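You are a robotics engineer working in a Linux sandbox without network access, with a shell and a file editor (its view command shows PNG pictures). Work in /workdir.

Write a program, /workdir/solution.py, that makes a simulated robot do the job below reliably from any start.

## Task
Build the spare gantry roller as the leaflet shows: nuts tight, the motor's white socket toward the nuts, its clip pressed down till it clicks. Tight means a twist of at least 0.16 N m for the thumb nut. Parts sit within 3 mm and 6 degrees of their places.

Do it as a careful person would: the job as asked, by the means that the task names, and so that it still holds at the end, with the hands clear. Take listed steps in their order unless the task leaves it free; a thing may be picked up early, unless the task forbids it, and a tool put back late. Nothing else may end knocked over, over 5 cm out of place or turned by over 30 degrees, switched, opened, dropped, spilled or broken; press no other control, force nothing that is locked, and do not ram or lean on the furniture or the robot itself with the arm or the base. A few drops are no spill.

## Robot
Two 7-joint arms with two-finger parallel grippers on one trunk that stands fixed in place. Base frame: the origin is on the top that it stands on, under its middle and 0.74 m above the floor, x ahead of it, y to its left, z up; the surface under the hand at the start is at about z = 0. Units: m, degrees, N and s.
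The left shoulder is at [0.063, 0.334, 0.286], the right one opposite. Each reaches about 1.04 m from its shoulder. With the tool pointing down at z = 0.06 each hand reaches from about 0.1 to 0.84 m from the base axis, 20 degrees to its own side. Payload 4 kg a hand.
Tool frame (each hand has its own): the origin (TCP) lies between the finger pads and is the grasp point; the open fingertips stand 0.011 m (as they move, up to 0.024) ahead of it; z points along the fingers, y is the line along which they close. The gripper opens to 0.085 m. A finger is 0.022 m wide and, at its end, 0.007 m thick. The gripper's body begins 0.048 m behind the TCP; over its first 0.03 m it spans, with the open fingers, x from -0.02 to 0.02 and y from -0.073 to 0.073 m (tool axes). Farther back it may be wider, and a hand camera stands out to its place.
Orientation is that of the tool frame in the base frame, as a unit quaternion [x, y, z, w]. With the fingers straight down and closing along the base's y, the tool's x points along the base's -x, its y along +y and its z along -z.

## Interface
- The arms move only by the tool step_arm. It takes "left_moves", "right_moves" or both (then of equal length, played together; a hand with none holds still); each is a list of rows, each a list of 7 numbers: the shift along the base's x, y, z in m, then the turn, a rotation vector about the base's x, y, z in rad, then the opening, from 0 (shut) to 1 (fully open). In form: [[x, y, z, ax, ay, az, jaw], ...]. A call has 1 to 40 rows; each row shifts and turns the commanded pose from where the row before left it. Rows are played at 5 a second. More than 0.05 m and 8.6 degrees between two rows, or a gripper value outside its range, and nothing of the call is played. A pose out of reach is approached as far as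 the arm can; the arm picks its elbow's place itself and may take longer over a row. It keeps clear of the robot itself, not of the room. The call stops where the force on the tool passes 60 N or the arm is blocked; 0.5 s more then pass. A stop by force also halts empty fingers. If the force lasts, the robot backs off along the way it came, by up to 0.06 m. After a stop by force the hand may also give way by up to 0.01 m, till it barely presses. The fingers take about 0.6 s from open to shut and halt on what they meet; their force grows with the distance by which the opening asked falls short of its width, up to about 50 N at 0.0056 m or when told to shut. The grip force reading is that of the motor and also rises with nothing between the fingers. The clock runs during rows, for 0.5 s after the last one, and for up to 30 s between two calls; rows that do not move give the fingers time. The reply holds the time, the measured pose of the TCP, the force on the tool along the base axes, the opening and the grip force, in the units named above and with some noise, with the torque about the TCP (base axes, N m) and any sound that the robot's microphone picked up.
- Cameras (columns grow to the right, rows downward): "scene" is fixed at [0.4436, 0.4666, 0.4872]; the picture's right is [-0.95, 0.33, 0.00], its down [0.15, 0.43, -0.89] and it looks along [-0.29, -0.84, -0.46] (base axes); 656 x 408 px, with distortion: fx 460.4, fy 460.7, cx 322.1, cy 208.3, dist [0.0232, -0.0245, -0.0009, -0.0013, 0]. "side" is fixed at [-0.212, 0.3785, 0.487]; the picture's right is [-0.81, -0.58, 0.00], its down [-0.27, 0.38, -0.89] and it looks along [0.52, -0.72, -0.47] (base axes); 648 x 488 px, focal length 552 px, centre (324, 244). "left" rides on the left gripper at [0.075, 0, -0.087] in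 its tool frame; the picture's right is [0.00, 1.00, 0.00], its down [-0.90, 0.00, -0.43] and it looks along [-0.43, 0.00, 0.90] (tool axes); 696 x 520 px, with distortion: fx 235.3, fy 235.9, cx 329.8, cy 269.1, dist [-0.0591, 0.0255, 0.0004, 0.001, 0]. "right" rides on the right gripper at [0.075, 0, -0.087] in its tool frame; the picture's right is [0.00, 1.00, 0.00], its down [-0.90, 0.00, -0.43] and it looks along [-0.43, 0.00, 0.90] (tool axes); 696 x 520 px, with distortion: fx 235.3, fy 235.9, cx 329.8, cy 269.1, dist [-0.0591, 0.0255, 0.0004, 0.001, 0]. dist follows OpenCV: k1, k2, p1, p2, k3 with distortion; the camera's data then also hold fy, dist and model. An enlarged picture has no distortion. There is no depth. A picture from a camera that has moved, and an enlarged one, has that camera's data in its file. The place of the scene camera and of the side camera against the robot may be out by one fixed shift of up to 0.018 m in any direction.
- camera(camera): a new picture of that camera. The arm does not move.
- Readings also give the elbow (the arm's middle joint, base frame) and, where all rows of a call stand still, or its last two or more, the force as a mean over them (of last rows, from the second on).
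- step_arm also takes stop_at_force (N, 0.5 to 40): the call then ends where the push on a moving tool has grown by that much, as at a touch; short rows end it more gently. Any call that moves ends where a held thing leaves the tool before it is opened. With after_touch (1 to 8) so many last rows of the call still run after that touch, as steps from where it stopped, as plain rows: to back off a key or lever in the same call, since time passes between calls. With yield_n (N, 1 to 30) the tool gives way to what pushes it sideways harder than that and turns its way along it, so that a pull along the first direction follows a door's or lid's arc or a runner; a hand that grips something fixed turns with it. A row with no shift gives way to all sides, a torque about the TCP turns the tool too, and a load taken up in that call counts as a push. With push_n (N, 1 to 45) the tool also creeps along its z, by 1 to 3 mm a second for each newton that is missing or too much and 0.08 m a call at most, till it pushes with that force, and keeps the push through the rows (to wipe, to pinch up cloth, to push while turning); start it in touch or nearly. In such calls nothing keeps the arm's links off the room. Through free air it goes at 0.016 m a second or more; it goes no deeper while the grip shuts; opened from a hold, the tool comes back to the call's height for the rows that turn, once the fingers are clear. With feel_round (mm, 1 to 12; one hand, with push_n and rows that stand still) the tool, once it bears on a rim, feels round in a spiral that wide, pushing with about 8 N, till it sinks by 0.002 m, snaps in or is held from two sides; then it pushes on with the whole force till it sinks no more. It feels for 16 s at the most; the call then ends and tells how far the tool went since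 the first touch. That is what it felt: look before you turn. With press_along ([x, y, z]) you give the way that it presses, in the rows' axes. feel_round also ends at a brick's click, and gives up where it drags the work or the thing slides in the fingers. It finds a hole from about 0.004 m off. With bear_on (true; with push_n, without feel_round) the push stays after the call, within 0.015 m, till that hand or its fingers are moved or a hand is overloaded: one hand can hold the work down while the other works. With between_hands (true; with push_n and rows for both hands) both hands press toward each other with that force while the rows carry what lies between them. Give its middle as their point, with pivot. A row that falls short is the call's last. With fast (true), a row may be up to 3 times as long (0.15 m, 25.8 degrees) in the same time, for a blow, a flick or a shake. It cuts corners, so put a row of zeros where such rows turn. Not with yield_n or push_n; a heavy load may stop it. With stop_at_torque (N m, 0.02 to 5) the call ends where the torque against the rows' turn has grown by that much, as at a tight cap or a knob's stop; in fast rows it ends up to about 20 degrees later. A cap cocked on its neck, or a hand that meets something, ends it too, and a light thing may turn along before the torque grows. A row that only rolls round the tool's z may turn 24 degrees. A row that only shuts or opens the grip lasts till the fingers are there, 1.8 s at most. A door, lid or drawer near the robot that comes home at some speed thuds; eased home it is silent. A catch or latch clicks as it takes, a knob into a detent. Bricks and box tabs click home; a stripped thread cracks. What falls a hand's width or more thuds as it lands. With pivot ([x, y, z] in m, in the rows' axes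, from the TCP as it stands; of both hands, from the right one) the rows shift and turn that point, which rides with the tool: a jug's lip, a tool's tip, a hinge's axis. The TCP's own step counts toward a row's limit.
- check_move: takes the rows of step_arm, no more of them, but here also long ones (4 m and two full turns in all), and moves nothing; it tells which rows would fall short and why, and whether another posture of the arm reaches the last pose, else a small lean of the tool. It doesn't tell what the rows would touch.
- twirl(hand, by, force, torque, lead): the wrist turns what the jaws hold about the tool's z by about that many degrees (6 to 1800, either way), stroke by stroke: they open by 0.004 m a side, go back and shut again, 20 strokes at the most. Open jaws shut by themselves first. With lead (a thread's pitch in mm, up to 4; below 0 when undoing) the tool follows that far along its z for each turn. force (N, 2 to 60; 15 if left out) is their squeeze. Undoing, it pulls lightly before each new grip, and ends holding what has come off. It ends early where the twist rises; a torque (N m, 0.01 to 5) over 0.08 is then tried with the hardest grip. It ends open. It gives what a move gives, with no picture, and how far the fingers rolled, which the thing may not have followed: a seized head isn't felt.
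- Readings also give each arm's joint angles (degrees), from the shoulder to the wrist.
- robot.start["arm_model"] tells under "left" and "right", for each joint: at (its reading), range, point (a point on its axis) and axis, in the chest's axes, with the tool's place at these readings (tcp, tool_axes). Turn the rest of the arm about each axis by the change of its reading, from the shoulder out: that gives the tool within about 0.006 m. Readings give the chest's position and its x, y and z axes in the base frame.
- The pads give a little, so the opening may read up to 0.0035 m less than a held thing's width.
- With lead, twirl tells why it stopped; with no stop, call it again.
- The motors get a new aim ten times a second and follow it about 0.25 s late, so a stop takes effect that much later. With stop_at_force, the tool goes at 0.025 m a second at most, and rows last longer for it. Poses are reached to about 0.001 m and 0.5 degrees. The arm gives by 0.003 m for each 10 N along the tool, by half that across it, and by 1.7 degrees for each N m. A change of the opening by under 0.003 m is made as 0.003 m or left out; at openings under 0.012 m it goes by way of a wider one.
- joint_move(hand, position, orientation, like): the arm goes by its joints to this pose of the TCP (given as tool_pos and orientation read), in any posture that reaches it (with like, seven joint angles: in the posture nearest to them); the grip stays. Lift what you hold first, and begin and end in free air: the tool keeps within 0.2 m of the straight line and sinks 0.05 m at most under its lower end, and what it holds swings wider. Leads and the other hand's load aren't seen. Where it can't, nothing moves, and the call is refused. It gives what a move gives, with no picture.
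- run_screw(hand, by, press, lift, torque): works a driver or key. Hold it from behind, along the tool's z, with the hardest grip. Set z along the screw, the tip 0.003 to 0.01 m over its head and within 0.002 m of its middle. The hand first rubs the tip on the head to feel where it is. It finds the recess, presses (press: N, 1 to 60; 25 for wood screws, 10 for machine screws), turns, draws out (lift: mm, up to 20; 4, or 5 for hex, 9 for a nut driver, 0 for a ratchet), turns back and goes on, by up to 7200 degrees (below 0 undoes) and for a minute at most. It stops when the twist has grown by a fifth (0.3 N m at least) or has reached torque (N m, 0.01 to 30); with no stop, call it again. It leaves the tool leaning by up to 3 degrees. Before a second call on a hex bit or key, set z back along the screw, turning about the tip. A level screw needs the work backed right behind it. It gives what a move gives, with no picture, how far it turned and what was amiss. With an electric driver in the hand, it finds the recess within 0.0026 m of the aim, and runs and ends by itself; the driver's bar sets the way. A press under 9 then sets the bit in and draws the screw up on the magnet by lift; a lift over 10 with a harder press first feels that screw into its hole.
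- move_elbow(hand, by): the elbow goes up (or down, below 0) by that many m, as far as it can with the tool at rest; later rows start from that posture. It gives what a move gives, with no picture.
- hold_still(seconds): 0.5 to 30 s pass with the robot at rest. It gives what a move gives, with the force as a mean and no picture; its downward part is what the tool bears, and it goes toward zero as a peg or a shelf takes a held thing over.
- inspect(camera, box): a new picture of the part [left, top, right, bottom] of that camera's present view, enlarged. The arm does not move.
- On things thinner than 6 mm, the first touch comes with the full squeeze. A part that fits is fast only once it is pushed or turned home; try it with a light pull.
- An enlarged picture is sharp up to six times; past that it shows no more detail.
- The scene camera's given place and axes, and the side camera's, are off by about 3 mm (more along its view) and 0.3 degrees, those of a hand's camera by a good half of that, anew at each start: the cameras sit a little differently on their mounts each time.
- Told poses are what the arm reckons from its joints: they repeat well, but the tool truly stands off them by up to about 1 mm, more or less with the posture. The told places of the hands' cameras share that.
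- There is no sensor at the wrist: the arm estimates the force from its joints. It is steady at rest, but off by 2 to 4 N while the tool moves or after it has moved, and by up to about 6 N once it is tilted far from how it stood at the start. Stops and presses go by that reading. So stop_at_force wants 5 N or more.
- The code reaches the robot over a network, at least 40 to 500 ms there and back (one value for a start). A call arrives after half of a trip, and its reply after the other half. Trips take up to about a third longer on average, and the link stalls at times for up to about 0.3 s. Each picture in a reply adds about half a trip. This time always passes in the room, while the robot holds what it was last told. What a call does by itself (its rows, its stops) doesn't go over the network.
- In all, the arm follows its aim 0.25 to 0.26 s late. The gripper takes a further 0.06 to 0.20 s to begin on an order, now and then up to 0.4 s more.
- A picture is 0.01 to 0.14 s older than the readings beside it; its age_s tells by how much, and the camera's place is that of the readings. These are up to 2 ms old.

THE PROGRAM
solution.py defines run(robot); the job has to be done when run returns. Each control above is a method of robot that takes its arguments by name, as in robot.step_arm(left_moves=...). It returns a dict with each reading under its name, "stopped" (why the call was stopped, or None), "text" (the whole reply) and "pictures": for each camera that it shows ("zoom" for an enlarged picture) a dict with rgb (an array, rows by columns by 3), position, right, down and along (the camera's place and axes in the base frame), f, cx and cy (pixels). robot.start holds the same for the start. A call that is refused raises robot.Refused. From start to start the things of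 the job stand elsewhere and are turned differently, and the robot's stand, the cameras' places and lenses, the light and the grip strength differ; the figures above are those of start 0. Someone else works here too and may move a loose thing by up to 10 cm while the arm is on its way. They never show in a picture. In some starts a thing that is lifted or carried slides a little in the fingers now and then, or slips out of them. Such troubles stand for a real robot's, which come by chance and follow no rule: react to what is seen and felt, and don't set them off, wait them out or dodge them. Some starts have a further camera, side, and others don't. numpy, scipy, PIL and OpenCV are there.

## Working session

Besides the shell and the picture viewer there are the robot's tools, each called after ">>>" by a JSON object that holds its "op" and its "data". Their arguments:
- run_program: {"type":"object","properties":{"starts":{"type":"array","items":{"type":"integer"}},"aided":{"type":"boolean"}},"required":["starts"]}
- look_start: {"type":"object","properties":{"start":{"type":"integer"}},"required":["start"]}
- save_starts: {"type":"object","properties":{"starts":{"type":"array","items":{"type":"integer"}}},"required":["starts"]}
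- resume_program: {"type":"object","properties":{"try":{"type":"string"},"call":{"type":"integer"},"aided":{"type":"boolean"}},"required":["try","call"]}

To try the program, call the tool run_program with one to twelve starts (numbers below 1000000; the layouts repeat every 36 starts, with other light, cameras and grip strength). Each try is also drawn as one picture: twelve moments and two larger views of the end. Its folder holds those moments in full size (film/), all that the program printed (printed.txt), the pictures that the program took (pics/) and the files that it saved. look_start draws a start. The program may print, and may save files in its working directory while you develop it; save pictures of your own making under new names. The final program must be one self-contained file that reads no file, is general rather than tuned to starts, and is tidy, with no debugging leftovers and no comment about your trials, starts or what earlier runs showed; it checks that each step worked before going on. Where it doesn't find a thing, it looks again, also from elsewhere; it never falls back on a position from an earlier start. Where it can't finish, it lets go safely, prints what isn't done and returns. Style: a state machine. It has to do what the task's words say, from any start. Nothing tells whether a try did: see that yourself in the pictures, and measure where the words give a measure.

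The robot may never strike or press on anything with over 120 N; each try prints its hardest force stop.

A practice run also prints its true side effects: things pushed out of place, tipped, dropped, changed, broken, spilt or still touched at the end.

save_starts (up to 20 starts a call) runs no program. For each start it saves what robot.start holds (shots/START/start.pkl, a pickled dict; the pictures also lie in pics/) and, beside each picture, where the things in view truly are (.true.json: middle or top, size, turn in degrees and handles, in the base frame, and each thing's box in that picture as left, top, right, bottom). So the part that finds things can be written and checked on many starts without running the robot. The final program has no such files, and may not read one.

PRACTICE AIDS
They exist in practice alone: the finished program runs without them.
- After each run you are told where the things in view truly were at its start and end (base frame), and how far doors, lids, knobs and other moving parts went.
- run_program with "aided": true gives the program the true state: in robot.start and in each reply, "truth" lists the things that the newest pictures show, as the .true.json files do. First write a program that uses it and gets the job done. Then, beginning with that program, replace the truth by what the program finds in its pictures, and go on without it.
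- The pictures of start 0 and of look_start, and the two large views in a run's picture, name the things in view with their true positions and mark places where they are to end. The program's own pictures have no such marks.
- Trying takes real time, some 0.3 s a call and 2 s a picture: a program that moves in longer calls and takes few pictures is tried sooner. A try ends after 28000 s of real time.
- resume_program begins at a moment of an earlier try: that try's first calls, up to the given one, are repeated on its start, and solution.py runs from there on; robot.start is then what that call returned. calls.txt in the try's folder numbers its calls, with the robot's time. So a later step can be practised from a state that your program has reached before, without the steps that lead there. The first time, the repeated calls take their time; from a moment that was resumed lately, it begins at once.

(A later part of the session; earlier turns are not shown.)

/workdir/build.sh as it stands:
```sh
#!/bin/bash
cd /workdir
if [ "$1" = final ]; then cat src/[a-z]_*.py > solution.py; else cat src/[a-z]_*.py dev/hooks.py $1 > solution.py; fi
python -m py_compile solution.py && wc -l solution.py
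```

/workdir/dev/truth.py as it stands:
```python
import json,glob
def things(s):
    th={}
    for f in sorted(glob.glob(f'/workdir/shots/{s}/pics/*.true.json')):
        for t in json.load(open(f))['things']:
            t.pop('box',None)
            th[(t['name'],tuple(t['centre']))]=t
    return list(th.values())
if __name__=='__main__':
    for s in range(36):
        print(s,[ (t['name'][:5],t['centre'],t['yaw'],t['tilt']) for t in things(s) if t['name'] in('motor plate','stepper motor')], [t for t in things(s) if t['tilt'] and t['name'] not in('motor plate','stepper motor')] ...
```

```bash
cd /workdir && cat src/e_planning.py src/f_bench.py
```

```text
# ---------------------------------------------------------------- the room and the ways through it

MAST = [prism(circle(53, count=12), 0, 42), prism(circle(47, count=12), 42, 88), box(-112, 73, -28, 28, 85, 115),
        Solid(np.vstack([raised(rectangle(-10, 28, -16, 16), 110), raised(rectangle(-230, -180, -16, 16), 900)]) * MM)]
ARM_BASES = [solid for y in (330, -330) for solid in (
    prism(circle(47, 60, y, 12), 0, 235), prism(circle(64, 60, y, 12), 235, 338), box(2, 30, y - 25, y + 25, 0, 100))]
NEXT_WORKPLACE = box(170, 600, 560, 1300, 0, 300)
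STEEPEST = np.cos(52 * DEG)


@dataclass(eq=False)
class Part:
    shape: Shape
    pose: np.ndarray
    score: float = 1.0
    seated: bool = False
    failures: int = 0

    def solids(self):
        return self.shape.placed(self.pose)


class Room:
    """What the arms must keep clear of."""

    def __init__(self):
        self.jig = None
        self.furniture, self.walls, self.parts = [], [], []
        self.clutter = None

    def tall_things(self):
        return MAST + ARM_BASES + self.furniture

    def small_things(self, without=None):
        solids = [] if self.jig is None else JIG.placed(self.jig)
        return solids + [solid for part in self.parts if part is not without for solid in part.solids()]

    def gauge(self, without=None, extra=(), cap=0.04):
        """A function that gives the least clearance in each row of a set of balls."""
        tall, small = self.tall_things() + self.walls + list(extra), self.small_things(without)

        def clearance(centres, radii):
            points, sizes = centres.reshape(-1, 3), np.broadcast_to(radii, centres.shape[:-1]).ravel()
            free = distance_to(tall, points, cap + radii.max()) - sizes - 0.003
            low = np.flatnonzero(points[:, 2] - sizes < 0.125 + cap)
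            if len(low):
                reach = cap + sizes[low].max()
                near = distance_to(small, points[low], reach)
                if self.clutter is not None:
                    near = np.minimum(near, self.clutter.query(points[low], distance_upper_bound=reach)[0] - 0.002)
                free[low] = np.minimum(free[low], near - sizes[low])
            return np.minimum(free, cap).reshape(centres.shape[:-1]).min(-1)

        return clearance


@dataclass
class Reach:
    """A way to bring the tool to a pose: by the joints to the hover, then straight on."""
    tool: np.ndarray
    hover: np.ndarray
    joints: np.ndarray
    cost: float


def travel_time(start, end):
    return abs(np.asarray(end) - start).max(-1) / 20 + abs(np.asarray(end) - start).sum(-1) / 200


def outline_balls(shape, pose):
    points = np.vstack([shape.rims[::3, :3], *(solid.corners[::2] for solid in shape.solids)])
    return raised(carry(pose, points), 0)


class Planner:
    """Chooses postures and routes, and keeps the idle arm out of the way. Costs are in seconds."""

    def __init__(self, room, hands):
        self.room, self.hands = room, hands
        self.dice = np.random.default_rng(0)

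    def other(self, hand):
        return next(other for other in self.hands if other is not hand)

    def hand_cost(self, clearance, tool, hover, balls):
        """The cost of the tool's straight way from the hover; infinite where it would touch."""
        way = hover[:3, 3] - tool[:3, 3]
        centres = carry(tool, balls[:, :3])
        if (centres[:, 2] - balls[:, 3] * 1.1).min() < 0.5 * MM:
            return np.inf
        free = clearance(centres + np.array([0, 0.15, 0.35, 0.65, 1])[:, None, None] * way, balls[:, 3]).min()
        return np.inf if free < 0.7 * MM else 6 * max(0.0, 1 - free / 0.012) + 25 * max(0.0, 1 - free / 0.004) ** 2

    def reach(self, hand, clearance, tool, hover, cost=0.0):
        """The arm's best posture for a straight way between hover and tool, or None."""
        arm = hand.arm
        low, swivel = arm.postures(tool)
        if not len(low):
            return None
        high, reached = arm.solve(low, hover)
        slack = np.minimum(arm.slack(low), arm.slack(high))
        free = clearance(*arm.balls(np.vstack([low, high]), WRIST_BALLS[3:7])).reshape(2, -1).min(0)
        costs = swivel / 25 + np.maximum(0, 14 - slack) ** 2 / 12 + 12 * (1 - free / 0.04) ** 2
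        costs[~reached | (slack < 1.5) | (free < 0.002)] = np.inf
        best = (costs + 0.3 * travel_time(hand.joints, high)).argmin()
        return Reach(tool, hover, high[best], cost + costs[best]) if np.isfinite(costs[best]) else None

    def passable(self, hand, clearance, balls, start, end):
        """Whether the joints' straight way is one the robot takes, and clear of everything."""
        places = hand.arm.chain(np.linspace(start, end, 12))[0][:, 7]
        line = unit(places[-1] - places[0])
        along = np.clip((places - places[0]) @ line, 0, norm(places[-1] - places[0]))
        if norm(places - places[0] - np.outer(along, line)).max() > 0.18:
            return False
        if places[:, 2].min() < places[[0, -1], 2].min() - 0.04:
            return False
        count = int(max(norm(np.diff(places, axis=0)).sum() / 0.012, abs(end - start).max() / 6)) + 3
        centres, radii = hand.arm.balls(np.linspace(start, end, count), balls)
        free = np.minimum(clearance(centres, radii), (centres[..., 2] - radii).min(1))
        steps = np.arange(count)
        wanted = np.minimum(free[0] + 0.002 * steps, free[-1] + 0.002 * steps[::-1]) - 0.002
        return bool((free >= np.minimum(wanted, 0.014)).all())

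    def route(self, hand, goal, clearance, balls):
        """Postures that lead from the present one to the goal, or None."""
        arm, start = hand.arm, hand.joints

        def passable(a, b):
            return self.passable(hand, clearance, balls, a, b)

        def lifted(joints, rise):
            above, reached = arm.solve(joints[None], shift(z=rise) @ arm.tool_pose(joints))
            return [above[0]] if reached[0] and arm.slack(above[0]) > 2 else []

        if passable(start, goal):
            return [goal]
        outward, inward = [[start]], [[goal]]
        for rise in (0.04, 0.1, 0.18):
            outward += [[start, via] for via in lifted(start, rise) if passable(start, via)]
            inward += [[via, goal] for via in lifted(goal, rise) if passable(via, goal)]
            for out, back in sorted(itertools.product(outward, inward), key=lambda pair: len(pair[0] + pair[1])):
                if len(out + back) > 2 and passable(out[-1], back[0]):
                    return out[1:] + back
        vias = (start + goal) / 2 + self.dice.normal(size=(600, 7)) * self.dice.uniform(5, 35, (600, 1))
        vias = vias[arm.slack(vias) > 4]
        vias = vias[(arm.chain(vias)[0][:, 7, 2] > 0.15) & (clearance(*arm.balls(vias, balls[::4])) > 0.025)]
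        for via in vias[np.argsort(travel_time(start, vias) + travel_time(goal, vias))][:60]:
            out = next((out for out in outward if passable(out[-1], via)), None)
            back = out and next((back for back in inward if passable(via, back[0])), None)
            if back:
                return out[1:] + [via] + back
        return None

    def follow(self, hand, route, last_pose=None):
        for joints in route[:-1]:
            hand.swing(hand.arm.tool_pose(joints), joints)
        hand.swing(hand.arm.tool_pose(route[-1]) if last_pose is None else last_pose, route[-1])

    def make_way(self, idle, busy, postures, margin):
        """Parks the idle arm where the busy one, in all those postures, stays a margin off."""
        centres, radii = busy.arm.balls(postures, gripper(85)[1][::12])
        swept = cKDTree(centres.reshape(-1, 3))
        balls = gripper(85)[1]

        def room_left(joints):
            own, sizes = idle.arm.balls(joints, balls[::12])
            return (swept.query(own[:, 1:])[0] - sizes[1:]).min(1) - radii.max()

        if room_left(idle.joints)[0] > margin:
            return
        spread = self.dice.uniform(0.3, 1.3, (1500, 1)) * (45, 35, 20, 30, 15, 20, 0)
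        spots = idle.joints + self.dice.normal(size=(1500, 7)) * spread
        places = idle.arm.chain(spots)[0]
        spots = spots[(idle.arm.slack(spots) > 12) & (places[:, 3:, 2].min(1) > 0.3) & (places[:, 3:, 0].min(1) > -0.1)]
        spots = spots[self.room.gauge(cap=0.06)(*idle.arm.balls(spots, balls[::12])) > 0.04]
        costs = travel_time(idle.joints, spots) - 60 * np.minimum(room_left(spots), margin + 0.12)
        clearance = self.room.gauge(extra=busy.arm.solids(busy.joints))
        for spot in spots[np.argsort(costs)][:8]:
            route = self.route(idle, spot, clearance, balls)
            if route:
                self.follow(idle, route)
                return

    def travel(self, hand, reach, load=None, grip=None, later=()):
        """Brings the hand to the reach's hover; load is the part that it holds."""
        balls = gripper(round(hand.gap / MM))[1]
        if load is not None:
            balls = np.vstack([balls, outline_balls(load.shape, inverse(grip))])
        idle = self.other(hand)
        low = hand.arm.solve(reach.joints[None], reach.tool)[0]
        stops = [hand.joints, reach.joints, low[0], *later]
        postures = np.vstack([np.linspace(a, b, 8) for a, b in zip(stops, stops[1:])])
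        for margin in (0.02, 0.1):
            self.make_way(idle, hand, postures, margin)
            route = self.route(hand, reach.joints, self.room.gauge(load, idle.arm.solids(idle.joints)), balls)
            if route:
                self.follow(hand, route, reach.hover)
                return
        raise Trouble(f"no clear route for the {hand.name} arm")


# ---------------------------------------------------------------- finding things on the bench

STOCK = {PLATE: 1, MOTOR: 1, CLIP: 1, WHEEL: 3, NUT: 3, IDLER: 2, SPACER: 6}
ROUND = (WHEEL, NUT, IDLER, SPACER)
WORK_AREA = np.array([(-0.34, -0.6), (0.38, 0.54)])     # in the jig's frame
ON_SIDE = turn("y", -90)
RESTS = {
    PLATE: [shift(z=8.8 * MM)],
    MOTOR: [shift(z=28 * MM)] + [shift(z=20.9 * MM) @ ON_SIDE @ turn("z", roll) for roll in (180, 90, -90)],
    CLIP: [shift(z=9.9 * MM) @ ON_SIDE],
    WHEEL: [shift(z=7 * MM)],
    NUT: [shift(z=9 * MM)],
    IDLER: [shift(z=6 * MM)],
    SPACER: [shift(z=5 * MM)],
}


def grid(low, high, spacing):
    xs, ys = (np.arange(a, b, spacing) for a, b in zip(low, high))
    return np.stack(np.broadcast_arrays(xs[:, None], ys[None, :], 0.0), -1)


def sees(view, points, blockers=()):
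    result = view.inside(view.project(points)) & ((points - view.eye) @ view.pose[:3, 2] > 0)
    result[result] = ~hidden(points[result], view.eye, [*view.blockers, *blockers])
    return result


def bench_shows(view, points, blockers=()):
    """For each point: whether the view sees it, and whether bare bench shows behind it."""
    seen = sees(view, points, blockers)
    return seen, seen & (view.colours_at(view.project(points), 1)[..., TABLE] > 0.5)


def learn_bench(view, jig):
    """Takes the bench's tint from the stretch on either side of the jig."""
    cells = carry(jig, grid((-0.25, -0.5), (0.15, 0.5), 0.01)).reshape(-1, 3)
    cells = cells[sees(view, cells, JIG.placed(jig)[:1])]
    if len(cells) > 200:
        view.bench = np.median(tints(sample(view.tone(1)[0], view.project(cells)) ** 2), axis=0)


def find_jig(views):
    headings = [shift(0.35) @ turn("z", yaw) for yaw in range(-30, 31, 6)]
    fits = [fit([view], JIG, pose, leeway(10, 0.1, 0.1, 5), (8, 5, 3, 2))
            for _, pose in search(views, JIG, headings, (0.3, 0.7), 4 * MM, count=2) for view in views]
    best = max(fits, key=lambda found: found.score)
    return best.pose if best.score > 0.45 else None


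def find_leaflet(views, jig):
    """The leaflet's solid; if it does not show, one that covers all the space beyond the jig."""
    headings = [jig @ shift(0.22) @ turn("z", yaw) for yaw in range(-16, 17, 2)]
    score, pose = search(views, LEAFLET, headings, (0.12, 0.2), 4 * MM)[0]
    if score * len(views) < 0.6:
        return box(140, 460, -320, 320, 0, 290).moved(jig)
    return LEAFLET.placed(fit(views, LEAFLET, pose, leeway(4, 0.1, 0.1, 2), (6, 4, 3)).pose)[0]


def find_walls(views, jig):
    """Walls stand where the bench is seen to end, beyond the jig and to its right."""
    cells = grid((-0.3, -1.0), (0.9, 0.6), 0.006)
    bare = np.any([bench_shows(view, carry(jig, cells))[1] for view in views], axis=0)
    pieces, _ = ndimage.label(ndimage.binary_opening(bare, iterations=3))
    bench = cells[(pieces > 0) & (np.bincount(pieces.ravel())[pieces] > 250)] / MM
    far, right = bench[:, 0].max(initial=300), bench[:, 1].min(initial=-300)
    return [box(far, far + 500, -2000, 2000, 0, 2000).moved(jig), box(-1500, 1500, right - 500, right, 0, 2000).moved(jig)]


def map_clutter(views, room):
    """Points that fill whatever stands on the bench besides the known things."""
    cells = carry(room.jig, grid(*(WORK_AREA + [(0, 0), (0, 0.1)]), 0.004))
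    known = room.tall_things() + room.small_things()

    def carve(points):
        seen, bare = np.any([bench_shows(view, points, known) for view in views], axis=0)
        return seen, ~bare

    seen, covered = carve(cells + (0, 0, 0.002))
    loose = distance_to(known + room.walls, cells.reshape(-1, 3) + (0, 0, 0.002), 0.01).reshape(seen.shape) > 0.003
    footprint = ndimage.binary_opening(seen & covered & loose, np.ones((2, 2)))
    footprint = ndimage.binary_dilation(footprint, iterations=4, mask=covered & loose)
    column, points = cells[footprint], []
    for height in np.arange(0.002, 0.07, 0.005):
        column = column[carve(column + (0, 0, height))[1]]
        if not len(column):
            break
        points.append(column + (0, 0, height))
    return cKDTree(np.vstack(points)) if points else None


def is_upright(pose):
    return abs(pose[2, 2]) > 0.8


def pin_down(views, shape, guess, reach, blockers=(), yaws=(0,)):
    """The best fit of a part that lies within reach of the guess, about as the guess has it."""
    size = views[0].pixel_size(guess[:3, 3])
    grain = max(shape.pitch * MM / 3, size)
    poses = [nudged(guess, np.array([0, 0, 0, 0, 0, yaw * DEG])) for yaw in yaws]
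    pose = search(views, shape, poses, reach, grain, blockers)[0][1]
    if shape is not PLATE:
        return fit(views, shape, pose, leeway(3, 0.3, 0.3, 6), np.array([2, 1.2, 0.7]) * grain / MM, blockers)
    leans = [(0, 0, 0, 0), (0.012, 0, 0, 0)] + [(0.011, *way, 0) for way in circle(10 * DEG, count=6)]
    sight = (pose[:3, 3] - views[0].eye) / (pose[2, 3] - views[0].eye[2])
    starts = [nudged(pose, np.r_[lean[0] * sight, lean[1:]]) for lean in leans]
    rough = [fit(views, shape, start, leeway(8, 8, 8, 8), (6, 4, 2.5, 1.5), blockers) for start in starts]
    best = max(rough, key=lambda found: found.score)
    return fit(views, shape, best.pose, leeway(5, 5, 5, 5), (1.5, 1, 0.7), blockers)


def recognise(view, shapes, room):
    """The parts of these shapes that the view shows lying loose in the work area."""
    cells = carry(room.jig, grid(*WORK_AREA, 0.02)).reshape(-1, 3)
    cells = cells[sees(view, cells)]
    if not len(cells):
        return []
    middle, reach = (cells.min(0) + cells.max(0)) / 2, np.ptp(cells[:, :2], axis=0) / 2 + 0.01
    blockers = [solid for part in room.parts if part.seated for solid in part.solids()]
    barred = room.tall_things() + room.walls + JIG.placed(room.jig)[:1]
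    parts = []
    for shape in shapes:
        fits = []
        for rest in RESTS[shape]:
            symmetric = shape in ROUND and is_upright(rest)
            poses = [shift(*middle) @ turn("z", yaw) @ rest for yaw in range(0, 1 if symmetric else 360, 10)]
            grain = (1 if shape in ROUND else 2) * MM
            for score, pose in search([view], shape, poses, reach, grain, blockers, STOCK[shape] + 2):
                if score > 0.3 and distance_to(barred, pose[None, :3, 3], 0.01)[0] > 0:
                    yaws = (0,) if symmetric else [base + yaw for base in range(0, 360, 90 if shape is MOTOR else 360)
                                                   for yaw in (-6, -3, 0, 3, 6)]
                    fits.append(pin_down([view], shape, pose, 4 * grain, blockers, yaws))
        for found in fits:
            if found.score > 0.4:
                parts = merged(parts, Part(shape, found.pose, found.score))
        if shape not in (IDLER, SPACER):
            blockers = blockers + [solid for part in parts if part.shape is shape for solid in part.solids()]
    return parts


def overlap(part, other):
    middles = [np.mean([solid.middle for solid in each.solids()], axis=0) for each in (part, other)]
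    reach = max(min(solid.radius for solid in each.shape.solids[:1]) for each in (part, other))
    return norm((middles[0] - middles[1])[:2]) < min(0.9 * reach, 0.03)


def merged(parts, new):
    """The list with the new sighting added, unless a better one stands in the same place."""
    rivals = [part for part in parts if overlap(part, new)]
    if any(part.seated or part.score >= new.score for part in rivals):
        return parts
    return [part for part in parts if part not in rivals] + [new]
```

```bash
cd /workdir && cat src/g_grips.py src/h_job.py
```

```text
# ---------------------------------------------------------------- grips and the leaflet's steps

@dataclass(eq=False)
class Grip:
    pose: np.ndarray    # the tool in the part's frame
    width: float
    opening: float      # the gap on the way in and out
    pitch: float
    cost: float


def grip(width, tips, yaw=0, pitch=0, cost=0.0, spare=14):
    """The fingertips' middle is at tips (mm); the tool leans by pitch about the closing line."""
    pose = turn("z", yaw) @ shift(*np.array(tips) * MM) @ turn("y", pitch) @ POINT_DOWN @ shift(z=-fingertip(width * MM))
    return Grip(pose, width * MM, (width + spare) * MM, pitch, cost + 0.3 * abs(pitch))


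def leaning_grips(width, lowest, x=0, yaws=(0,), cost=0.0, spare=14):
    """Grips at several leans that bring the fingers' lowest corner down to one height."""
    for yaw, pitch in itertools.product(yaws, (0, 15, -15, 30, -30, 45, -45)):
        sine, cosine = np.sin(pitch * DEG), np.cos(pitch * DEG)
        yield grip(width, (x * np.cos(yaw * DEG) - 12.4 * sine * cosine, 0, lowest + 11 * abs(sine)), yaw, pitch, cost, spare)


GRIPS = {
    SPACER: [*leaning_grips(16, -3.2, spare=12)],
    IDLER: [*leaning_grips(18, -4.2, spare=12)],
    WHEEL: [*leaning_grips(33.8, -5.2, spare=12)],
    NUT: [grip(28, (0, 0, 3), spare=12), *(each for each in leaning_grips(28, -3, spare=12) if each.pitch)],
    PLATE: [*leaning_grips(8, 2, 0, (0, 180), spare=16)],
    MOTOR: [grip(41.8, (0, 0, 21), yaw, pitch, spare=20) for yaw in (0, 180) for pitch in (0, 15, -15, 30, -30, 45, -45)]
    + [grip(41.8, (np.sign(pitch) * 10, 0, 20), yaw, pitch, 5, 24) for yaw in (90, 270) for pitch in (45, -45)],
    CLIP: [grip(49.3, (0, 0, 38), yaw, pitch) for yaw in (0, 180) for pitch in (0, 45, -45)],
}
PLATE_TOP = 57.8


def seats(places, height):
    return [shift(x * MM, y * MM, height * MM) for x, y in places]


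STEPS = [
    (IDLER, seats(PINS, 36)),
    (SPACER, seats(BOLTS, 20)),
    (WHEEL, seats(BOLTS, 32)),
    (SPACER, seats(BOLTS, 44)),
    (PLATE, seats([(0, 0)], PLATE_TOP)),
    (NUT, seats(BOLTS, PLATE_TOP + 9)),
    (MOTOR, seats([(SEAT_X, 0)], PLATE_TOP)),
    (CLIP, seats([(SEAT_X, 0)], PLATE_TOP)),
]


def twins(shape, pose):
    """The poses in which the part looks and works just the same."""
    if shape in ROUND and is_upright(pose):
        return [pose @ turn("z", yaw) for yaw in range(0, 360, 15)]
    return [pose, pose @ turn("z", 180)] if shape is CLIP else [pose]


def lowest_point(shape, pose):
    return min(solid.corners[:, 2].min() for solid in shape.placed(pose))


@dataclass
class Plan:
    part: Part
    hand: Hand
    grip: Grip
    pick: Reach
    place: Reach
    cost: float


class Tactics:
    """Works out which hand takes a part in which grip, so that it can also be set down."""

    def __init__(self, room, planner):
        self.room, self.planner = room, planner

    def tools(self, shape, pose, hold, clearance, rise, slanting):
        """(cost, tool, hover) for each way that the fingers can get at the part in this pose."""
        balls = np.vstack([gripper(round(gap / MM))[1][::2] for gap in (hold.opening, hold.width)] + [WRIST_BALLS])
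        found = []
        for twin in twins(shape, pose):
            tool = twin @ hold.pose
            if -tool[2, 2] > STEEPEST:
                hovers = [(0, shift(z=rise) @ tool)]
                if slanting and -tool[2, 2] < 0.99:
                    hovers.append((2, tool @ shift(z=-rise)))
                options = [(extra + self.planner.hand_cost(clearance, tool, hover, balls), tool, hover) for extra, hover in hovers]
                found.append(min(options, key=lambda option: option[0]))
        return [option for option in found if np.isfinite(option[0])]

    def reaches(self, hand, tools, clearance):
        found = [self.planner.reach(hand, clearance, tool, hover, cost) for cost, tool, hover in tools]
        return [reach for reach in found if reach]

    def place_tools(self, part, goal, hold):
        seated = [solid.corners[:, 2].max() for other in self.room.parts if other.seated for solid in other.solids()]
        on_jig = norm((goal - self.room.jig)[:2, 3]) < 0.08
        top = max([BOLT_TIP * MM, *seated]) if on_jig else 0.03
        return self.tools(part.shape, goal, hold, self.room.gauge(part), top + 0.018 - lowest_point(part.shape, goal), False)

    def plan(self, parts, goal, hand_costs, grips=None):
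        """The cheapest plan that brings one of the parts to the goal, or None."""
        shape, best = parts[0].shape, None
        for hold in sorted(grips or GRIPS[shape], key=lambda each: each.cost):
            if best and best.cost < hold.cost + min(hand_costs.values()) + 12:
                break
            pick_tools = {part: self.tools(shape, part.pose, hold, self.room.gauge(part), 0.07, True) for part in parts}
            place_tools = self.place_tools(parts[0], goal, hold) if any(pick_tools.values()) else []
            for hand in sorted(hand_costs, key=hand_costs.get):
                if best and best.cost < hold.cost + hand_costs[hand] + 8:
                    break
                places = self.reaches(hand, place_tools, self.room.gauge(parts[0]))
                for part in parts if places else ():
                    for pick, place in itertools.product(self.reaches(hand, pick_tools[part], self.room.gauge(part)), places):
                        cost = (hold.cost + hand_costs[hand] + pick.cost + place.cost + 10 * part.failures
                                + 0.6 * travel_time(hand.joints, pick.joints) + 0.6 * travel_time(pick.joints, place.joints))
                        if best is None or cost < best.cost:
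                            best = Plan(part, hand, hold, pick, place, cost)
        return best


# ---------------------------------------------------------------- the job

class Job:
    def __init__(self, robot):
        self.link = Link(robot)
        self.hands = [Hand(name, self.link) for name in HANDS]
        self.room = Room()
        self.planner = Planner(self.room, self.hands)
        self.tactics = Tactics(self.room, self.planner)
        self.todo = [(shape, seat) for shape, places in STEPS for seat in places]
        self.overviews = []
        self.hand = self.plan = self.in_hand = None

    # -- looking

    def picture(self, hand, points=None, window=None):
        idle = self.planner.other(hand)
        window = window if points is None else hand.window(points)
        return hand.picture(window, self.room.tall_things() + idle.arm.solids(idle.joints))

    def cheapest(self, options, tries=12):
        """Of (cost, hand, pose) options for a look, the best that an arm can take up."""
        clearance, balls, found = self.room.gauge(), gripper(85)[1], []
        for cost, hand, pose in sorted(options, key=lambda option: option[0]):
            if clearance(carry(pose, balls[None, :, :3]), balls[:, 3])[0] > 0.02:
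                reach = self.planner.reach(hand, clearance, pose, pose, cost)
                if reach:
                    found.append((reach.cost + travel_time(hand.joints, reach.joints), hand, reach))
            if len(found) == tries:
                break
        if not found:
            raise Trouble("no place to look from")
        return min(found, key=lambda option: option[0])[1:]

    def calibrate(self, hand):
        """Finds how the hand's camera really sits, from looks at the jig with the wrist turned."""
        corners = carry(self.room.jig, raised(rectangle(-0.092, 0.096, -0.095, 0.095), 0.012))
        seated = [solid for part in self.room.parts if part.seated for solid in part.solids()]
        sightings, used = [], []
        for height in (0.2, 0.17, 0.2, 0.24, 0.17):
            poses = [self.room.jig @ shift(z=height) @ turn("z", yaw) @ POINT_DOWN for yaw in range(0, 360, 20)]
            fresh = [pose for pose in poses if all(pose[:3, 0] @ before < 0.55 for before in used)]
            reach = self.cheapest([(0, hand, pose) for pose in fresh or poses], 18)[1]
            self.planner.travel(hand, reach)
            used.append(reach.tool[:3, 0])
            hand.settle()
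            view = self.picture(hand, corners)
            guess = search([view], JIG, [self.room.jig], 0.025, 1.5 * MM, seated)[0][1]
            found = fit([view], JIG, guess, leeway(5, 5, 0.5, 2), (4, 2.5, 1.5, 1, 0.6), seated)
            if found.score > 0.45:
                sightings.append((view.told, inverse(view.pose) @ found.pose))
            if len(sightings) == 3:
                break
        else:
            raise Trouble(f"the {hand.name} camera does not make out the jig")

        def unpack(values):
            return nudged(np.eye(4), values[:6]), shift(*values[6:8]) @ self.room.jig @ turn("z", values[8] / DEG)

        def misfit(values):
            mount, jig = unpack(values)
            errors = [step_between(jig, told @ mount @ seen) / leeway(0.3, 0.3, 0.1, 0.1) for told, seen in sightings]
            return np.concatenate([*errors, values[:6] / leeway(3, 3, 0.25, 0.25)])

        hand.mount, self.room.jig = unpack(least_squares(misfit, np.zeros(9), x_scale=MM).x)
        hand.calibrated = True

    def missing(self):
        return [shape for shape, count in STOCK.items() if sum(part.shape is shape for part in self.room.parts) < count]

    def look_around(self, cells, weights, height=0.35):
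        """Looks from the place that shows most of the weighted cells; lowers the weights of those seen."""
        def shown(view, blockers):
            steep = norm((cells - view.eye)[:, :2]) < 0.8 * view.eye[2]
            return steep & sees(view, cells, blockers)

        options = []
        for place in carry(self.room.jig, grid((-0.2, -0.42), (0.21, 0.43), 0.1)).reshape(-1, 3):
            for yaw, hand in itertools.product(range(0, 360, 45), self.hands):
                pose = shift(*place[:2], height) @ turn("z", yaw) @ POINT_DOWN
                view = hand.viewpoint(pose)
                view.blockers = hand.solids(pose, FULL_GAP)[-4:] + hand.solids(pose, FULL_GAP)[4:7]
                options.append((weights[shown(view, self.room.tall_things())].sum(), hand, pose))
        most = max(option[0] for option in options)
        hand, reach = self.cheapest([(40 * (1 - gain / most) + 10 * (not hand.calibrated) + 3 * (hand is not self.hand),
                                      hand, pose) for gain, hand, pose in options], 30)
        self.take_up(hand)
        self.planner.travel(hand, reach)
        hand.settle()
        whole = self.picture(hand)
        learn_bench(whole, self.room.jig)
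        hand.first_view.bench = whole.bench
        self.overviews.append(whole)
        visible, pixels, first_gain = shown(whole, ()), whole.project(cells), None
        half = whole.size / 6
        middles = np.stack(np.meshgrid(*np.linspace(half, whole.size - half, 13).T), -1).reshape(-1, 2)
        covers = (abs(pixels - middles[:, None]) < 0.85 * half).all(2) & visible
        for _ in range(4):
            gains = covers @ weights
            best = gains.argmax()
            first_gain = first_gain or gains[best]
            if gains[best] <= 0.3 * first_gain:
                break
            view = self.picture(hand, window=np.r_[middles[best] - half, middles[best] + half])
            self.overviews.append(view)
            for part in recognise(view, STOCK, self.room):
                self.room.parts = merged(self.room.parts, part)
            weights[covers[best]] *= 0.1

    def take_up(self, hand, gap=FULL_GAP):
        self.hand = hand
        if not hand.calibrated:
            self.calibrate(hand)
        if abs(hand.gap - gap) > 0.003:
            hand.set_gap(gap)

    def bench_cells(self):
        cells = carry(self.room.jig, grid(*WORK_AREA, 0.03)).reshape(-1, 3)
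        return cells[distance_to(self.room.tall_things() + self.room.walls, cells + (0, 0, 0.005), 0.02) > 0.005]

    # -- states

    def orient(self):
        room = self.room
        near = [hand.first_view for hand in self.hands]
        fixed = [View(picture) for name, picture in self.link.robot.start["pictures"].items() if name not in HANDS]
        room.jig = find_jig(near + fixed)
        for view in near:
            learn_bench(view, room.jig)
        room.furniture = [find_leaflet(near, room.jig), NEXT_WORKPLACE.moved(room.jig)]
        for view in near:
            view.blockers += room.furniture
        room.walls = find_walls(near, room.jig)
        return self.survey

    def survey(self):
        cells = self.bench_cells()
        weights = np.exp(-((carry(inverse(self.room.jig), cells)[:, :2] / (0.4, 0.6)) ** 2).sum(1))
        for station in range(8):
            if station >= 3 and not self.missing():
                break
            self.look_around(cells, weights)
        self.room.clutter = map_clutter(self.overviews, self.room)
        return self.choose

    def seated_solids(self):
        return [solid for part in self.room.parts if part.seated for solid in part.solids()]

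    def loose(self, shape):
        wanted = sum(each is shape for each, _ in self.todo)
        parts = [part for part in self.room.parts if part.shape is shape and not part.seated]
        return sorted(parts, key=lambda part: -part.score)[:wanted]

    def grips(self):
        shape = self.todo[0][0]
        return GRIPS[shape][:1] if shape is NUT else GRIPS[shape]

    def choose(self):
        if not self.todo:
            return None
        shape, seat = self.todo[0]
        parts = self.loose(shape)
        costs = {hand: 8 * (hand is not self.hand) + 6 * (not hand.calibrated) for hand in self.hands}
        self.plan = self.tactics.plan(parts, self.room.jig @ seat, costs, self.grips())
        if self.plan is None:
            raise Trouble(f"no way to take a {shape.name}")
        return self.approach

    def close_look(self, shape, pose, margin):
        corners = np.vstack([solid.corners for solid in shape.placed(pose)])
        return self.picture(self.hand, (corners[:, None] + margin * STAR).reshape(-1, 3))

    def approach(self):
        plan = self.plan
        hand, part = plan.hand, plan.part
        self.take_up(hand, plan.grip.opening)
        self.planner.travel(hand, plan.pick, later=[plan.place.joints])
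        hand.settle()
        view = self.close_look(part.shape, part.pose, 0.012)
        yaws = (0,) if part.shape in ROUND else (-4, -2, 0, 2, 4)
        found = pin_down([view], part.shape, part.pose, 0.008, self.room.small_things(part), yaws)
        if found.score < 0.4:
            raise Trouble(f"the {part.shape.name} is not where it was")
        if part.shape in ROUND:
            found.pose = frame(part.pose[:3, :3], found.pose[:3, 3])
        correction = found.pose @ inverse(part.pose)
        plan.pick.tool, plan.pick.hover = correction @ plan.pick.tool, correction @ plan.pick.hover
        part.pose = found.pose
        return self.pick

    def pick(self):
        plan, hand = self.plan, self.hand
        tool, hover = plan.pick.tool, plan.pick.hover
        way = hover[:3, 3] - tool[:3, 3]
        hand.move((hover, 0.01), (shift(*0.35 * way) @ tool, 0.025))
        if hand.move((tool, 0.005), stop_at_force=8)["stopped"]:
            raise Trouble("the fingers met something")
        self.in_hand = inverse(hand.pose) @ tool @ inverse(plan.grip.pose)
        hand.set_gap(plan.grip.width - 0.003 if plan.part.shape is CLIP else 0)
        if not plan.grip.width - 0.005 < hand.gap < plan.grip.width + 0.002:
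            raise Trouble("the fingers did not get the part")
        hand.move((shift(z=0.004) @ hand.pose, 0.002), (hover, 0.015))
        return self.bring

    def bring(self):
        plan, hand = self.plan, self.hand
        self.planner.travel(hand, plan.place, plan.part, inverse(self.in_hand))
        return self.aim

    def aim(self):
        plan, hand = self.plan, self.hand
        shape, seat = self.todo[0]
        hand.settle()
        expected = hand.pose @ self.in_hand
        view = self.close_look(shape, expected, 0.006)
        rough = fit([view], shape, expected, leeway(3, 3, 3, 3), (1.5, 1, 0.6, 0.4))
        held = fit([view], shape, expected, leeway(1, 0.4, 0.7, 1.5), (1.2, 0.8, 0.5, 0.3))
        view = self.picture(hand, carry(self.room.jig, raised(rectangle(-0.08, 0.08, -0.08, 0.08), 0.03)))
        jig = fit([view], JIG, self.room.jig, leeway(1.5, 0.4, 0.1, 0.3), (2.5, 1.5, 1, 0.6),
                  self.seated_solids() + shape.placed(held.pose))
        twin = inverse(self.room.jig) @ plan.place.tool @ inverse(plan.grip.pose)
        twin[:3, 3] = seat[:3, 3]
        self.goal = jig.pose @ twin
        self.in_hand = inverse(hand.pose) @ held.pose
        say('rough', step_between(expected, rough.pose) * [1e3,1e3,1e3,57.3,57.3,57.3], round(rough.score, 2), 'held', step_between(expected, held.pose) * [1e3,1e3,1e3,57.3,57.3,57.3], round(held.score, 2),
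            'jig', step_between(self.room.jig, jig.pose) * [1e3,1e3,1e3,57.3,57.3,57.3], round(jig.score, 2), round(jig.seen, 2))
        return self.insert

    def insert(self):
        plan, hand = self.plan, self.hand
        shape, seat = self.todo[0]
        tool = self.goal @ inverse(self.in_hand)
        tip = (PIN_TIP if shape is IDLER else BOLT_TIP) * MM
        entry = tip - lowest_point(shape, self.goal)
        hand.move((shift(z=hand.pose[2, 3] - tool[2, 3]) @ tool, 0.005), (shift(z=entry + 0.004) @ tool, 0.015))
        say('entry err', step_between(shift(z=entry + 0.004) @ tool, hand.pose) * [1e3,1e3,1e3,57.3,57.3,57.3])
        reply = hand.move((shift(z=entry + 0.003) @ tool, 0.002), (shift(z=entry - 0.004) @ tool, 0.002), (shift(z=0.008) @ tool, 0.005), (shift(z=-0.008) @ tool, 0.0015), stop_at_force=6)
        hand.link.call("hold_still", seconds=0.6)
        say('seat err', step_between(tool, hand.pose) * [1e3,1e3,1e3,57.3,57.3,57.3], 'entry', entry, hand.reading('mean force'))
        return self.release

    def release(self):
        plan, hand = self.plan, self.hand
        shape, seat = self.todo.pop(0)
        pose = hand.pose @ self.in_hand
        hand.set_gap(plan.grip.opening)
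        hand.move((shift(z=0.01) @ hand.pose, 0.005), (shift(z=plan.place.hover[2, 3] - hand.pose[2, 3]) @ hand.pose, 0.025))
        view = self.close_look(shape, pose, 0.01)
        found = fit([view], shape, pose, leeway(1, 3, 1, 2), (2, 1, 0.6, 0.4), self.room.small_things(plan.part))
        say('seated', xyy(inverse(self.room.jig) @ found.pose), round(found.score, 2), round(found.seen, 2))
        plan.part.pose, plan.part.seated = self.room.jig @ seat, True
        self.in_hand = None
        return self.choose if self.todo[0][0] is not NUT else None


def run(robot):
    state = Job(robot).orient
    while state:
        state = state()
```

```bash
cd /workdir && cat dev/hooks.py dev/replay.py dev/lib.py dev/fake.py dev/t6.py; ls runs
```

```text
# DEV HOOKS
import pickle as _pk, time as _tm, traceback as _tb
np.set_printoptions(precision=4, suppress=True, linewidth=200)
_LOG = []
def say(*a):
    if not _LOG: _LOG.append(open('log.txt', 'w'))
    print(*a, file=_LOG[0], flush=True)
def xyy(T): return (T[:3,3]*1000).round(1).tolist()+[round(float(np.degrees(np.arctan2(T[1,0],T[0,0]))),1),round(float(np.degrees(np.arccos(np.clip(T[2,2],-1,1)))),1)]
_N = [0, None]
_call = Link.call
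def call(self, control, **k):
    cpu = _tm.process_time() - (_N[1] or _tm.process_time())
    try: r = _call(self, control, **k)
    except Trouble as e:
        say('REFUSED', control, e); _N[1] = _tm.process_time(); raise
    _N[0] += 1; R = self.readings
    h = k.get('hand') or k.get('camera') or ('left' if 'left_moves' in k else 'right' if 'right_moves' in k else None)
    line = '#%d t%.1f cpu%.1f %s %s' % (_N[0], R['time_s'], cpu, control, h or '')
    if control not in ('camera', 'inspect', 'hold_still'):
        rows = k.get(h + '_moves')
        line += ' ' + str({a: b for a, b in k.items() if a not in ('hand', 'position', 'orientation', 'like', h + '_moves')} or '')
        if rows: line += ' %drows d%s jaw%.1f' % (len(rows), (np.array(rows)[:, :3].sum(0) * 1000).round(1), rows[-1][6] * 85.3)
        line += ' -> %s F%s gap%.1f gf%.0f q%s' % ((np.array(R[h + '_tool_pos']) * 1000).round(1), R[h + '_force'], R[h + '_finger_gap'] * 1000, R[h + '_grasp_force'], np.round(R[h + '_joint angles']).astype(int))
        if 'like' in k: line += ' off%.0f' % abs(np.array(k['like']) - R[h + '_joint angles']).max()
    extra = [l for l in r['text'].split('\n') if l.strip() and not l.startswith(('time_s', 'left_', 'right_', 'chest'))]
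    if control not in ('camera', 'inspect'): line += ' | ' + ' / '.join(extra) if extra else ''
    if r.get('stopped'): line += ' STOP:' + str(r['stopped'])
    say(line); _N[1] = _tm.process_time()
    return r
Link.call = call
_V = {}
_pic = Hand.picture
def picture(self, window=None, blockers=()):
    v = _pic(self, window, blockers); v.number = _N[0]
    _V[v.number] = dict(hand=self.name, mount=self.mount, bench=v.bench, tool=self.pose, gap=self.gap, blockers=[b.corners for b in blockers],
                        joints=self.joints, zoom=window is not None, parts=[(p.shape.name, p.pose, p.seated) for p in _JOB[0].room.parts], jig=_JOB[0].room.jig)
    return v
Hand.picture = picture
_FITS = []
_fit = fit
def fit(views, shape, guess, slack, reaches, blockers=()):
    f = _fit(views, shape, guess, slack, reaches, blockers)
    _FITS.append(([getattr(v, 'number', 0) for v in views], shape.name, guess, f.pose, f.support, f.colour, f.seen))
    return f
_JOB = []
_init = Job.__init__
def init(self, robot):
    _JOB.append(self); _init(self, robot)
Job.__init__ = init
def _wrap(name):
    f = getattr(Job, name)
    def g(self, *a, **k):
        say('==', name)
        try: return f(self, *a, **k)
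        except Trouble as e:
            say('TROUBLE in', name, ':', e); raise
        finally:
            if name == 'calibrate': say('mount', step_between(np.eye(4), a[0].mount) * [1000,1000,1000,57.3,57.3,57.3], 'jig', xyy(self.room.jig))
            if name == 'choose' and self.plan:
                p = self.plan; say('plan', p.part.shape.name, xyy(p.part.pose), p.hand.name, 'pitch', p.grip.pitch, 'cost %.1f pick %.1f place %.1f' % (p.cost, p.pick.cost, p.place.cost), p.pick.joints.round(), p.place.joints.round())
            if name == 'approach': say('seen', _FITS[-1][1], xyy(_FITS[-1][3]), np.round(_FITS[-1][4:], 2))
            if name in ('survey', 'seek'):
                for p in self.room.parts: say('  part', p.shape.name, xyy(p.pose), round(p.score, 2), p.seated)
    g.__name__ = name
    setattr(Job, name, g)
for _n in list(vars(Job)):
    if callable(getattr(Job, _n)) and not _n.startswith('_') and _n not in ('picture', 'cheapest', 'missing', 'bench_cells', 'take_up', 'seated_solids', 'done', 'loose', 'grips', 'close_look'): _wrap(_n)
_run = run
def run(robot):
    try: _run(robot)
    except Exception:
        say(_tb.format_exc()); print(_tb.format_exc()[-600:])
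    finally:
        j = _JOB[0]
        _pk.dump(dict(views=_V, fits=_FITS, jig=j.room.jig, furniture=[s.corners for s in j.room.furniture], walls=[s.corners for s in j.room.walls],
                      clutter=None if j.room.clutter is None else j.room.clutter.data, parts=[(p.shape.name, p.pose, p.score, p.seated) for p in j.room.parts]), open('dump.pkl', 'wb'))
from lib import *
import json, os
SH={s.name:s for s in (JIG,LEAFLET,*STOCK)}
class Run:
    def __init__(s,name):
        s.dir=sorted(glob.glob(f'/workdir/runs/{name}*'))[0]; s.d=pickle.load(open(s.dir+'/dump.pkl','rb')); s.start=int(s.dir.split('start')[-1].split('_')[0])
        files=[f for f in sorted(glob.glob(s.dir+'/pics/*.png'),key=lambda f:int(os.path.basename(f).split('_')[0])) if not os.path.basename(f).startswith('000')]
        s.files=dict(zip(sorted(s.d['views']),files[-len(s.d['views']):]))
    def view(s,n):
        m=s.d['views'][n]; f=s.files[n]; p=json.load(open(f[:-4]+'.json')); p['rgb']=cv2.imread(f)[...,::-1].copy()
        v=View(p,m['mount'],m['bench'],[x.moved(m['tool']) for x in gripper(round(m['gap']/MM))[0]]+[Solid(c) for c in m['blockers']]); v.meta=m; v.number=n; return v
    def room(s,n=None):
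        r=Room(); r.jig=s.d['jig']; r.furniture=[Solid(c) for c in s.d['furniture']]; r.walls=[Solid(c) for c in s.d['walls']]
        r.clutter=None if s.d['clutter'] is None else cKDTree(s.d['clutter'])
        r.parts=[Part(SH[a],b,c,d) for a,b,c,d in s.d['parts']] if n is None else [Part(SH[a],b,1,d) for a,b,d in s.d['views'][n]['parts']]
        return r
    def last_fit(s,n): 
        f=[f for f in s.d['fits'] if n in f[0]]; return f[-1] if f else None
    def show(s,ns,out='view/a.png',cols=4,w=490):
        ims=[]
        for n in ns:
            f=s.last_fit(n); ims.append(over(s.view(n),[(SH[f[1]],f[3])] if f else []))
        sheet(ims,out,cols,w=w,labels=list(ns))
if __name__=='__main__':
    r=Run(sys.argv[1]); ns=[int(a) for a in sys.argv[2:]] or sorted(r.files); r.show(ns,cols=min(len(ns),3 if len(ns)<10 else 5),w=660 if len(ns)<10 else 396)
"""loads src/*.py into one namespace for offline work"""
import glob, pickle, sys, time
sys.path.insert(0,'/workdir/dev')
for _f in sorted(glob.glob('/workdir/src/[a-z]_*.py')):
    exec(compile(open(_f).read(),_f,'exec'))
from sheet import sheet
from truth import things
np.set_printoptions(precision=4, suppress=True, linewidth=200)
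def start(s): return pickle.load(open(f'/workdir/shots/{s}/start.pkl','rb'))
def xyy(T): return (T[:3,3]*1000).round(1).tolist()+[round(float(np.degrees(np.arctan2(T[1,0],T[0,0]))),1),round(float(np.degrees(np.arccos(np.clip(T[2,2],-1,1)))),1)]
def over(view,items,scale=1,crop=None,gamma=0.75):
    im=cv2.resize((255*(view.rgb/255)**gamma).astype(np.uint8),None,fx=scale,fy=scale,interpolation=cv2.INTER_CUBIC)
    allp=[]
    for it in items:
        shape,pose=it[:2]; P,T,w=shape.edges(pose,view.eye,view.blockers+list(it[2] if len(it)>2 else []))
        uv=view.project(carry(pose,P))*scale; allp.append(uv)
        for (u,v),k in zip(uv,w):
            if 0<=u<im.shape[1] and 0<=v<im.shape[0]: im[int(v),int(u)]=(0,255,0) if k>.9 else (255,0,255); im[int(v),max(int(u)-1,0)]=im[int(v),int(u)]
    if crop is not None:
        uv=np.vstack(allp); a=np.maximum(uv.min(0)-crop,0).astype(int); b=(uv.max(0)+crop).astype(int); im=im[a[1]:b[1],a[0]:b[0]].copy()
    return im
def wire(view,solids,im=None,col=(0,255,0),scale=1):
    if im is None: im=cv2.resize((255*(view.rgb/255)**0.75).astype(np.uint8),None,fx=scale,fy=scale)
    for s in solids:
        C=s.corners; on=abs(C@s.planes[:,:3].T+s.planes[:,3])<2e-5
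        for i in range(len(C)):
            for j in range(i):
                if (on[i]&on[j]).sum()>=2:
                    P=C[i]+np.linspace(0,1,30)[:,None]*(C[j]-C[i]); P=P[(P-view.eye)@view.pose[:3,2]>0.02]
                    if len(P)>1: cv2.polylines(im,[np.clip(view.project(P)*scale,-5e3,5e3).astype(np.int32)],False,col,1)
    return im
"""a kinematic stand-in for the robot, to check planning offline"""
from lib import *
class Fake:
    class Refused(Exception): pass
    def __init__(s,n): s.start=start(n); s.t=0; s.log=[]
    def joint_move(s,hand,position,orientation,like):
        s.log.append((hand,np.round(position,3),np.round(like)))
        return {'stopped':None,hand+'_tool_pos':position,hand+'_orientation':orientation,hand+'_joint angles':like}
    def step_arm(s,**k): return {'stopped':None}
    def hold_still(s,**k): return {'stopped':None}
from replay import *; from fake import Fake
r=Run('008'); j=Job(Fake(15)); room=r.room(); j.room.__dict__.update(room.__dict__)
P=room.clutter.data; im=np.zeros((400,700,3),np.uint8)
for p in P: im[int((0.7-p[0])*500)-1:int((0.7-p[0])*500)+1,int((0.7-p[1])*500)-1:int((0.7-p[1])*500)+1]=(60+p[2]*2700,60,255-p[2]*3000)
for s in room.small_things()+room.tall_things():
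    cv2.polylines(im,[cv2.convexHull(((0.7-s.corners[:,1::-1])*500).astype(np.int32))],True,(0,255,0))
sheet([cv2.resize(im,None,fx=2,fy=2)],'view/a.png',1)
j.hand=j.hands[1]
while j.todo:
    t=time.time()
    try: j.choose()
    except Trouble as e: print(e); j.todo.pop(0); continue
    p=j.plan; t1=time.time(); j.hand=p.hand; p.hand.calibrated=True; n=len(j.link.robot.log)
    j.link.readings[p.hand.name+'_finger_gap']=p.grip.opening
    j.planner.travel(p.hand,p.pick,later=[p.place.joints]); j.planner.travel(p.hand,p.place,p.part,p.grip.pose)
    print(p.part.shape.name,xyy(p.part.pose)[:2],p.hand.name,p.grip.pitch,'%.1f %.1f %.1f'%(p.cost,p.pick.cost,p.place.cost),p.pick.joints.round(),p.place.joints.round(),'cpu %.1f %.1f'%(t1-t,time.time()-t1),[l[0][0] for l in j.link.robot.log[n:]])
    p.part.pose=j.room.jig@j.todo.pop(0)[1]; p.part.seated=True
003_start7
004_start7
005_start7
006_start15
007_start15
008_start15
```

View /workdir/start0/pics/000_scene.png

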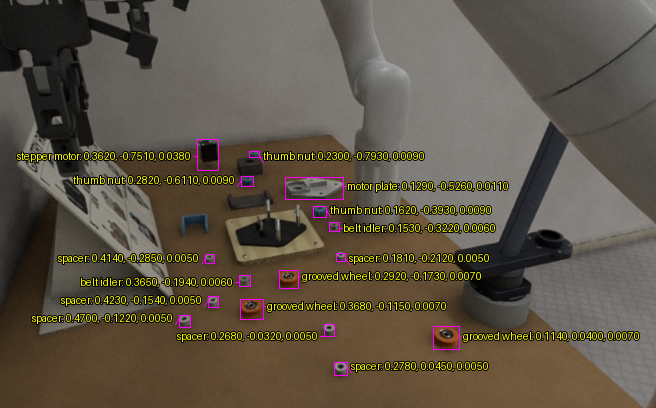

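```bash
cd /workdir && ./build.sh
```

```text
1719 solution.py
```

>>> {"op": "run_program", "data": {"starts": [15]}}

```text
start 15: the program ran to its end; ended at 383 s after 175 calls; force stops 0; side effects: none; picture: runs/009_start15/film.png
truly, at the start (base frame, m): spacer middle [0.278, 0.284, 0.005], turned -25.0 degrees; spacer middle [0.236, 0.187, 0.005], turned 17.0 degrees; grooved wheel middle [0.288, 0.126, 0.007], turned 128.0 degrees; spacer middle [0.34, 0.221, 0.005], turned 128.0 degrees; spacer middle [0.391, -0.124, 0.005], turned -153.0 degrees; grooved wheel middle [0.102, 0.019, 0.007], turned 11.0 degrees; spacer middle [0.409, 0.101, 0.005], turned 84.0 degrees; spacer middle [0.189, 0.064, 0.005], turned -3.0 degrees; grooved wheel middle [0.385, 0.285, 0.007], turned 160.0 degrees; belt idler middle [0.11, 0.251, 0.006], turned 77.0 degrees; belt idler middle [0.363, 0.11, 0.006], turned 1.0 degrees; motor plate middle [0.299, -0.19, 0.025], turned -178.0 degrees; stepper motor middle [0.337, -0.344, 0.038], turned 51.0 degrees; thumb nut middle [0.232, -0.313, 0.009], turned -133.0 degrees; thumb nut middle [0.453, -0.43, 0.009], turned -84.0 degrees; thumb nut middle [0.501, -0.319, 0.009], turned 21.0 degrees
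truly, at the end (base frame, m): spacer middle [0.28, -0.072, 0.021], turned -42.0 degrees; spacer middle [0.236, 0.187, 0.005], turned 17.0 degrees; grooved wheel middle [0.534, -0.266, 0.016], turned 55.0 degrees; spacer middle [0.34, 0.221, 0.005], turned 128.0 degrees; spacer middle [0.281, 0.012, 0.021], turned -143.0 degrees; grooved wheel middle [0.17, 0.001, 0.007], turned -10.0 degrees; spacer middle [0.409, 0.101, 0.005], turned 84.0 degrees; spacer middle [0.229, -0.029, 0.021], turned -19.0 degrees; grooved wheel middle [0.281, 0.012, 0.033], turned 146.0 degrees; belt idler middle [0.307, -0.044, 0.037], turned 51.0 degrees; belt idler middle [0.307, -0.016, 0.037], turned -40.0 degrees; motor plate middle [0.299, -0.192, 0.025], turned -177.0 degrees; stepper motor middle [0.337, -0.344, 0.038], turned 51.0 degrees; thumb nut middle [0.232, -0.313, 0.009], turned -133.0 degrees; thumb nut middle [0.453, -0.43, 0.009], turned -84.0 degrees; thumb nut middle [0.524, -0.338, 0.009], turned -24.0 degrees
ion.py", line 1099, in travel
    self.follow(hand, route, reach.hover)
    ~~~~~~~~~~~^^^^^^^^^^^^^^^^^^^^^^^^^^
  File "solution.py", line 1059, in follow
    hand.swing(hand.arm.tool_pose(route[-1]) if last_pose is None else last_pose, route[-1])
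    ~~~~~~~~~~^^^^^^^^^^^^^^^^^^^^^^^^^^^^^^^^^^^^^^^^^^^^^^^^^^^^^^^^^^^^^^^^^^^^^^^^^^^^^^
  File "solution.py", line 874, in swing
    raise Trouble(f"the {self.name} arm was stopped: {reply['stopped']}")
<run_path>.Trouble: the right arm was stopped: stopped (right hand): the held thing left the tool; the commanded pose is now the measured one
```

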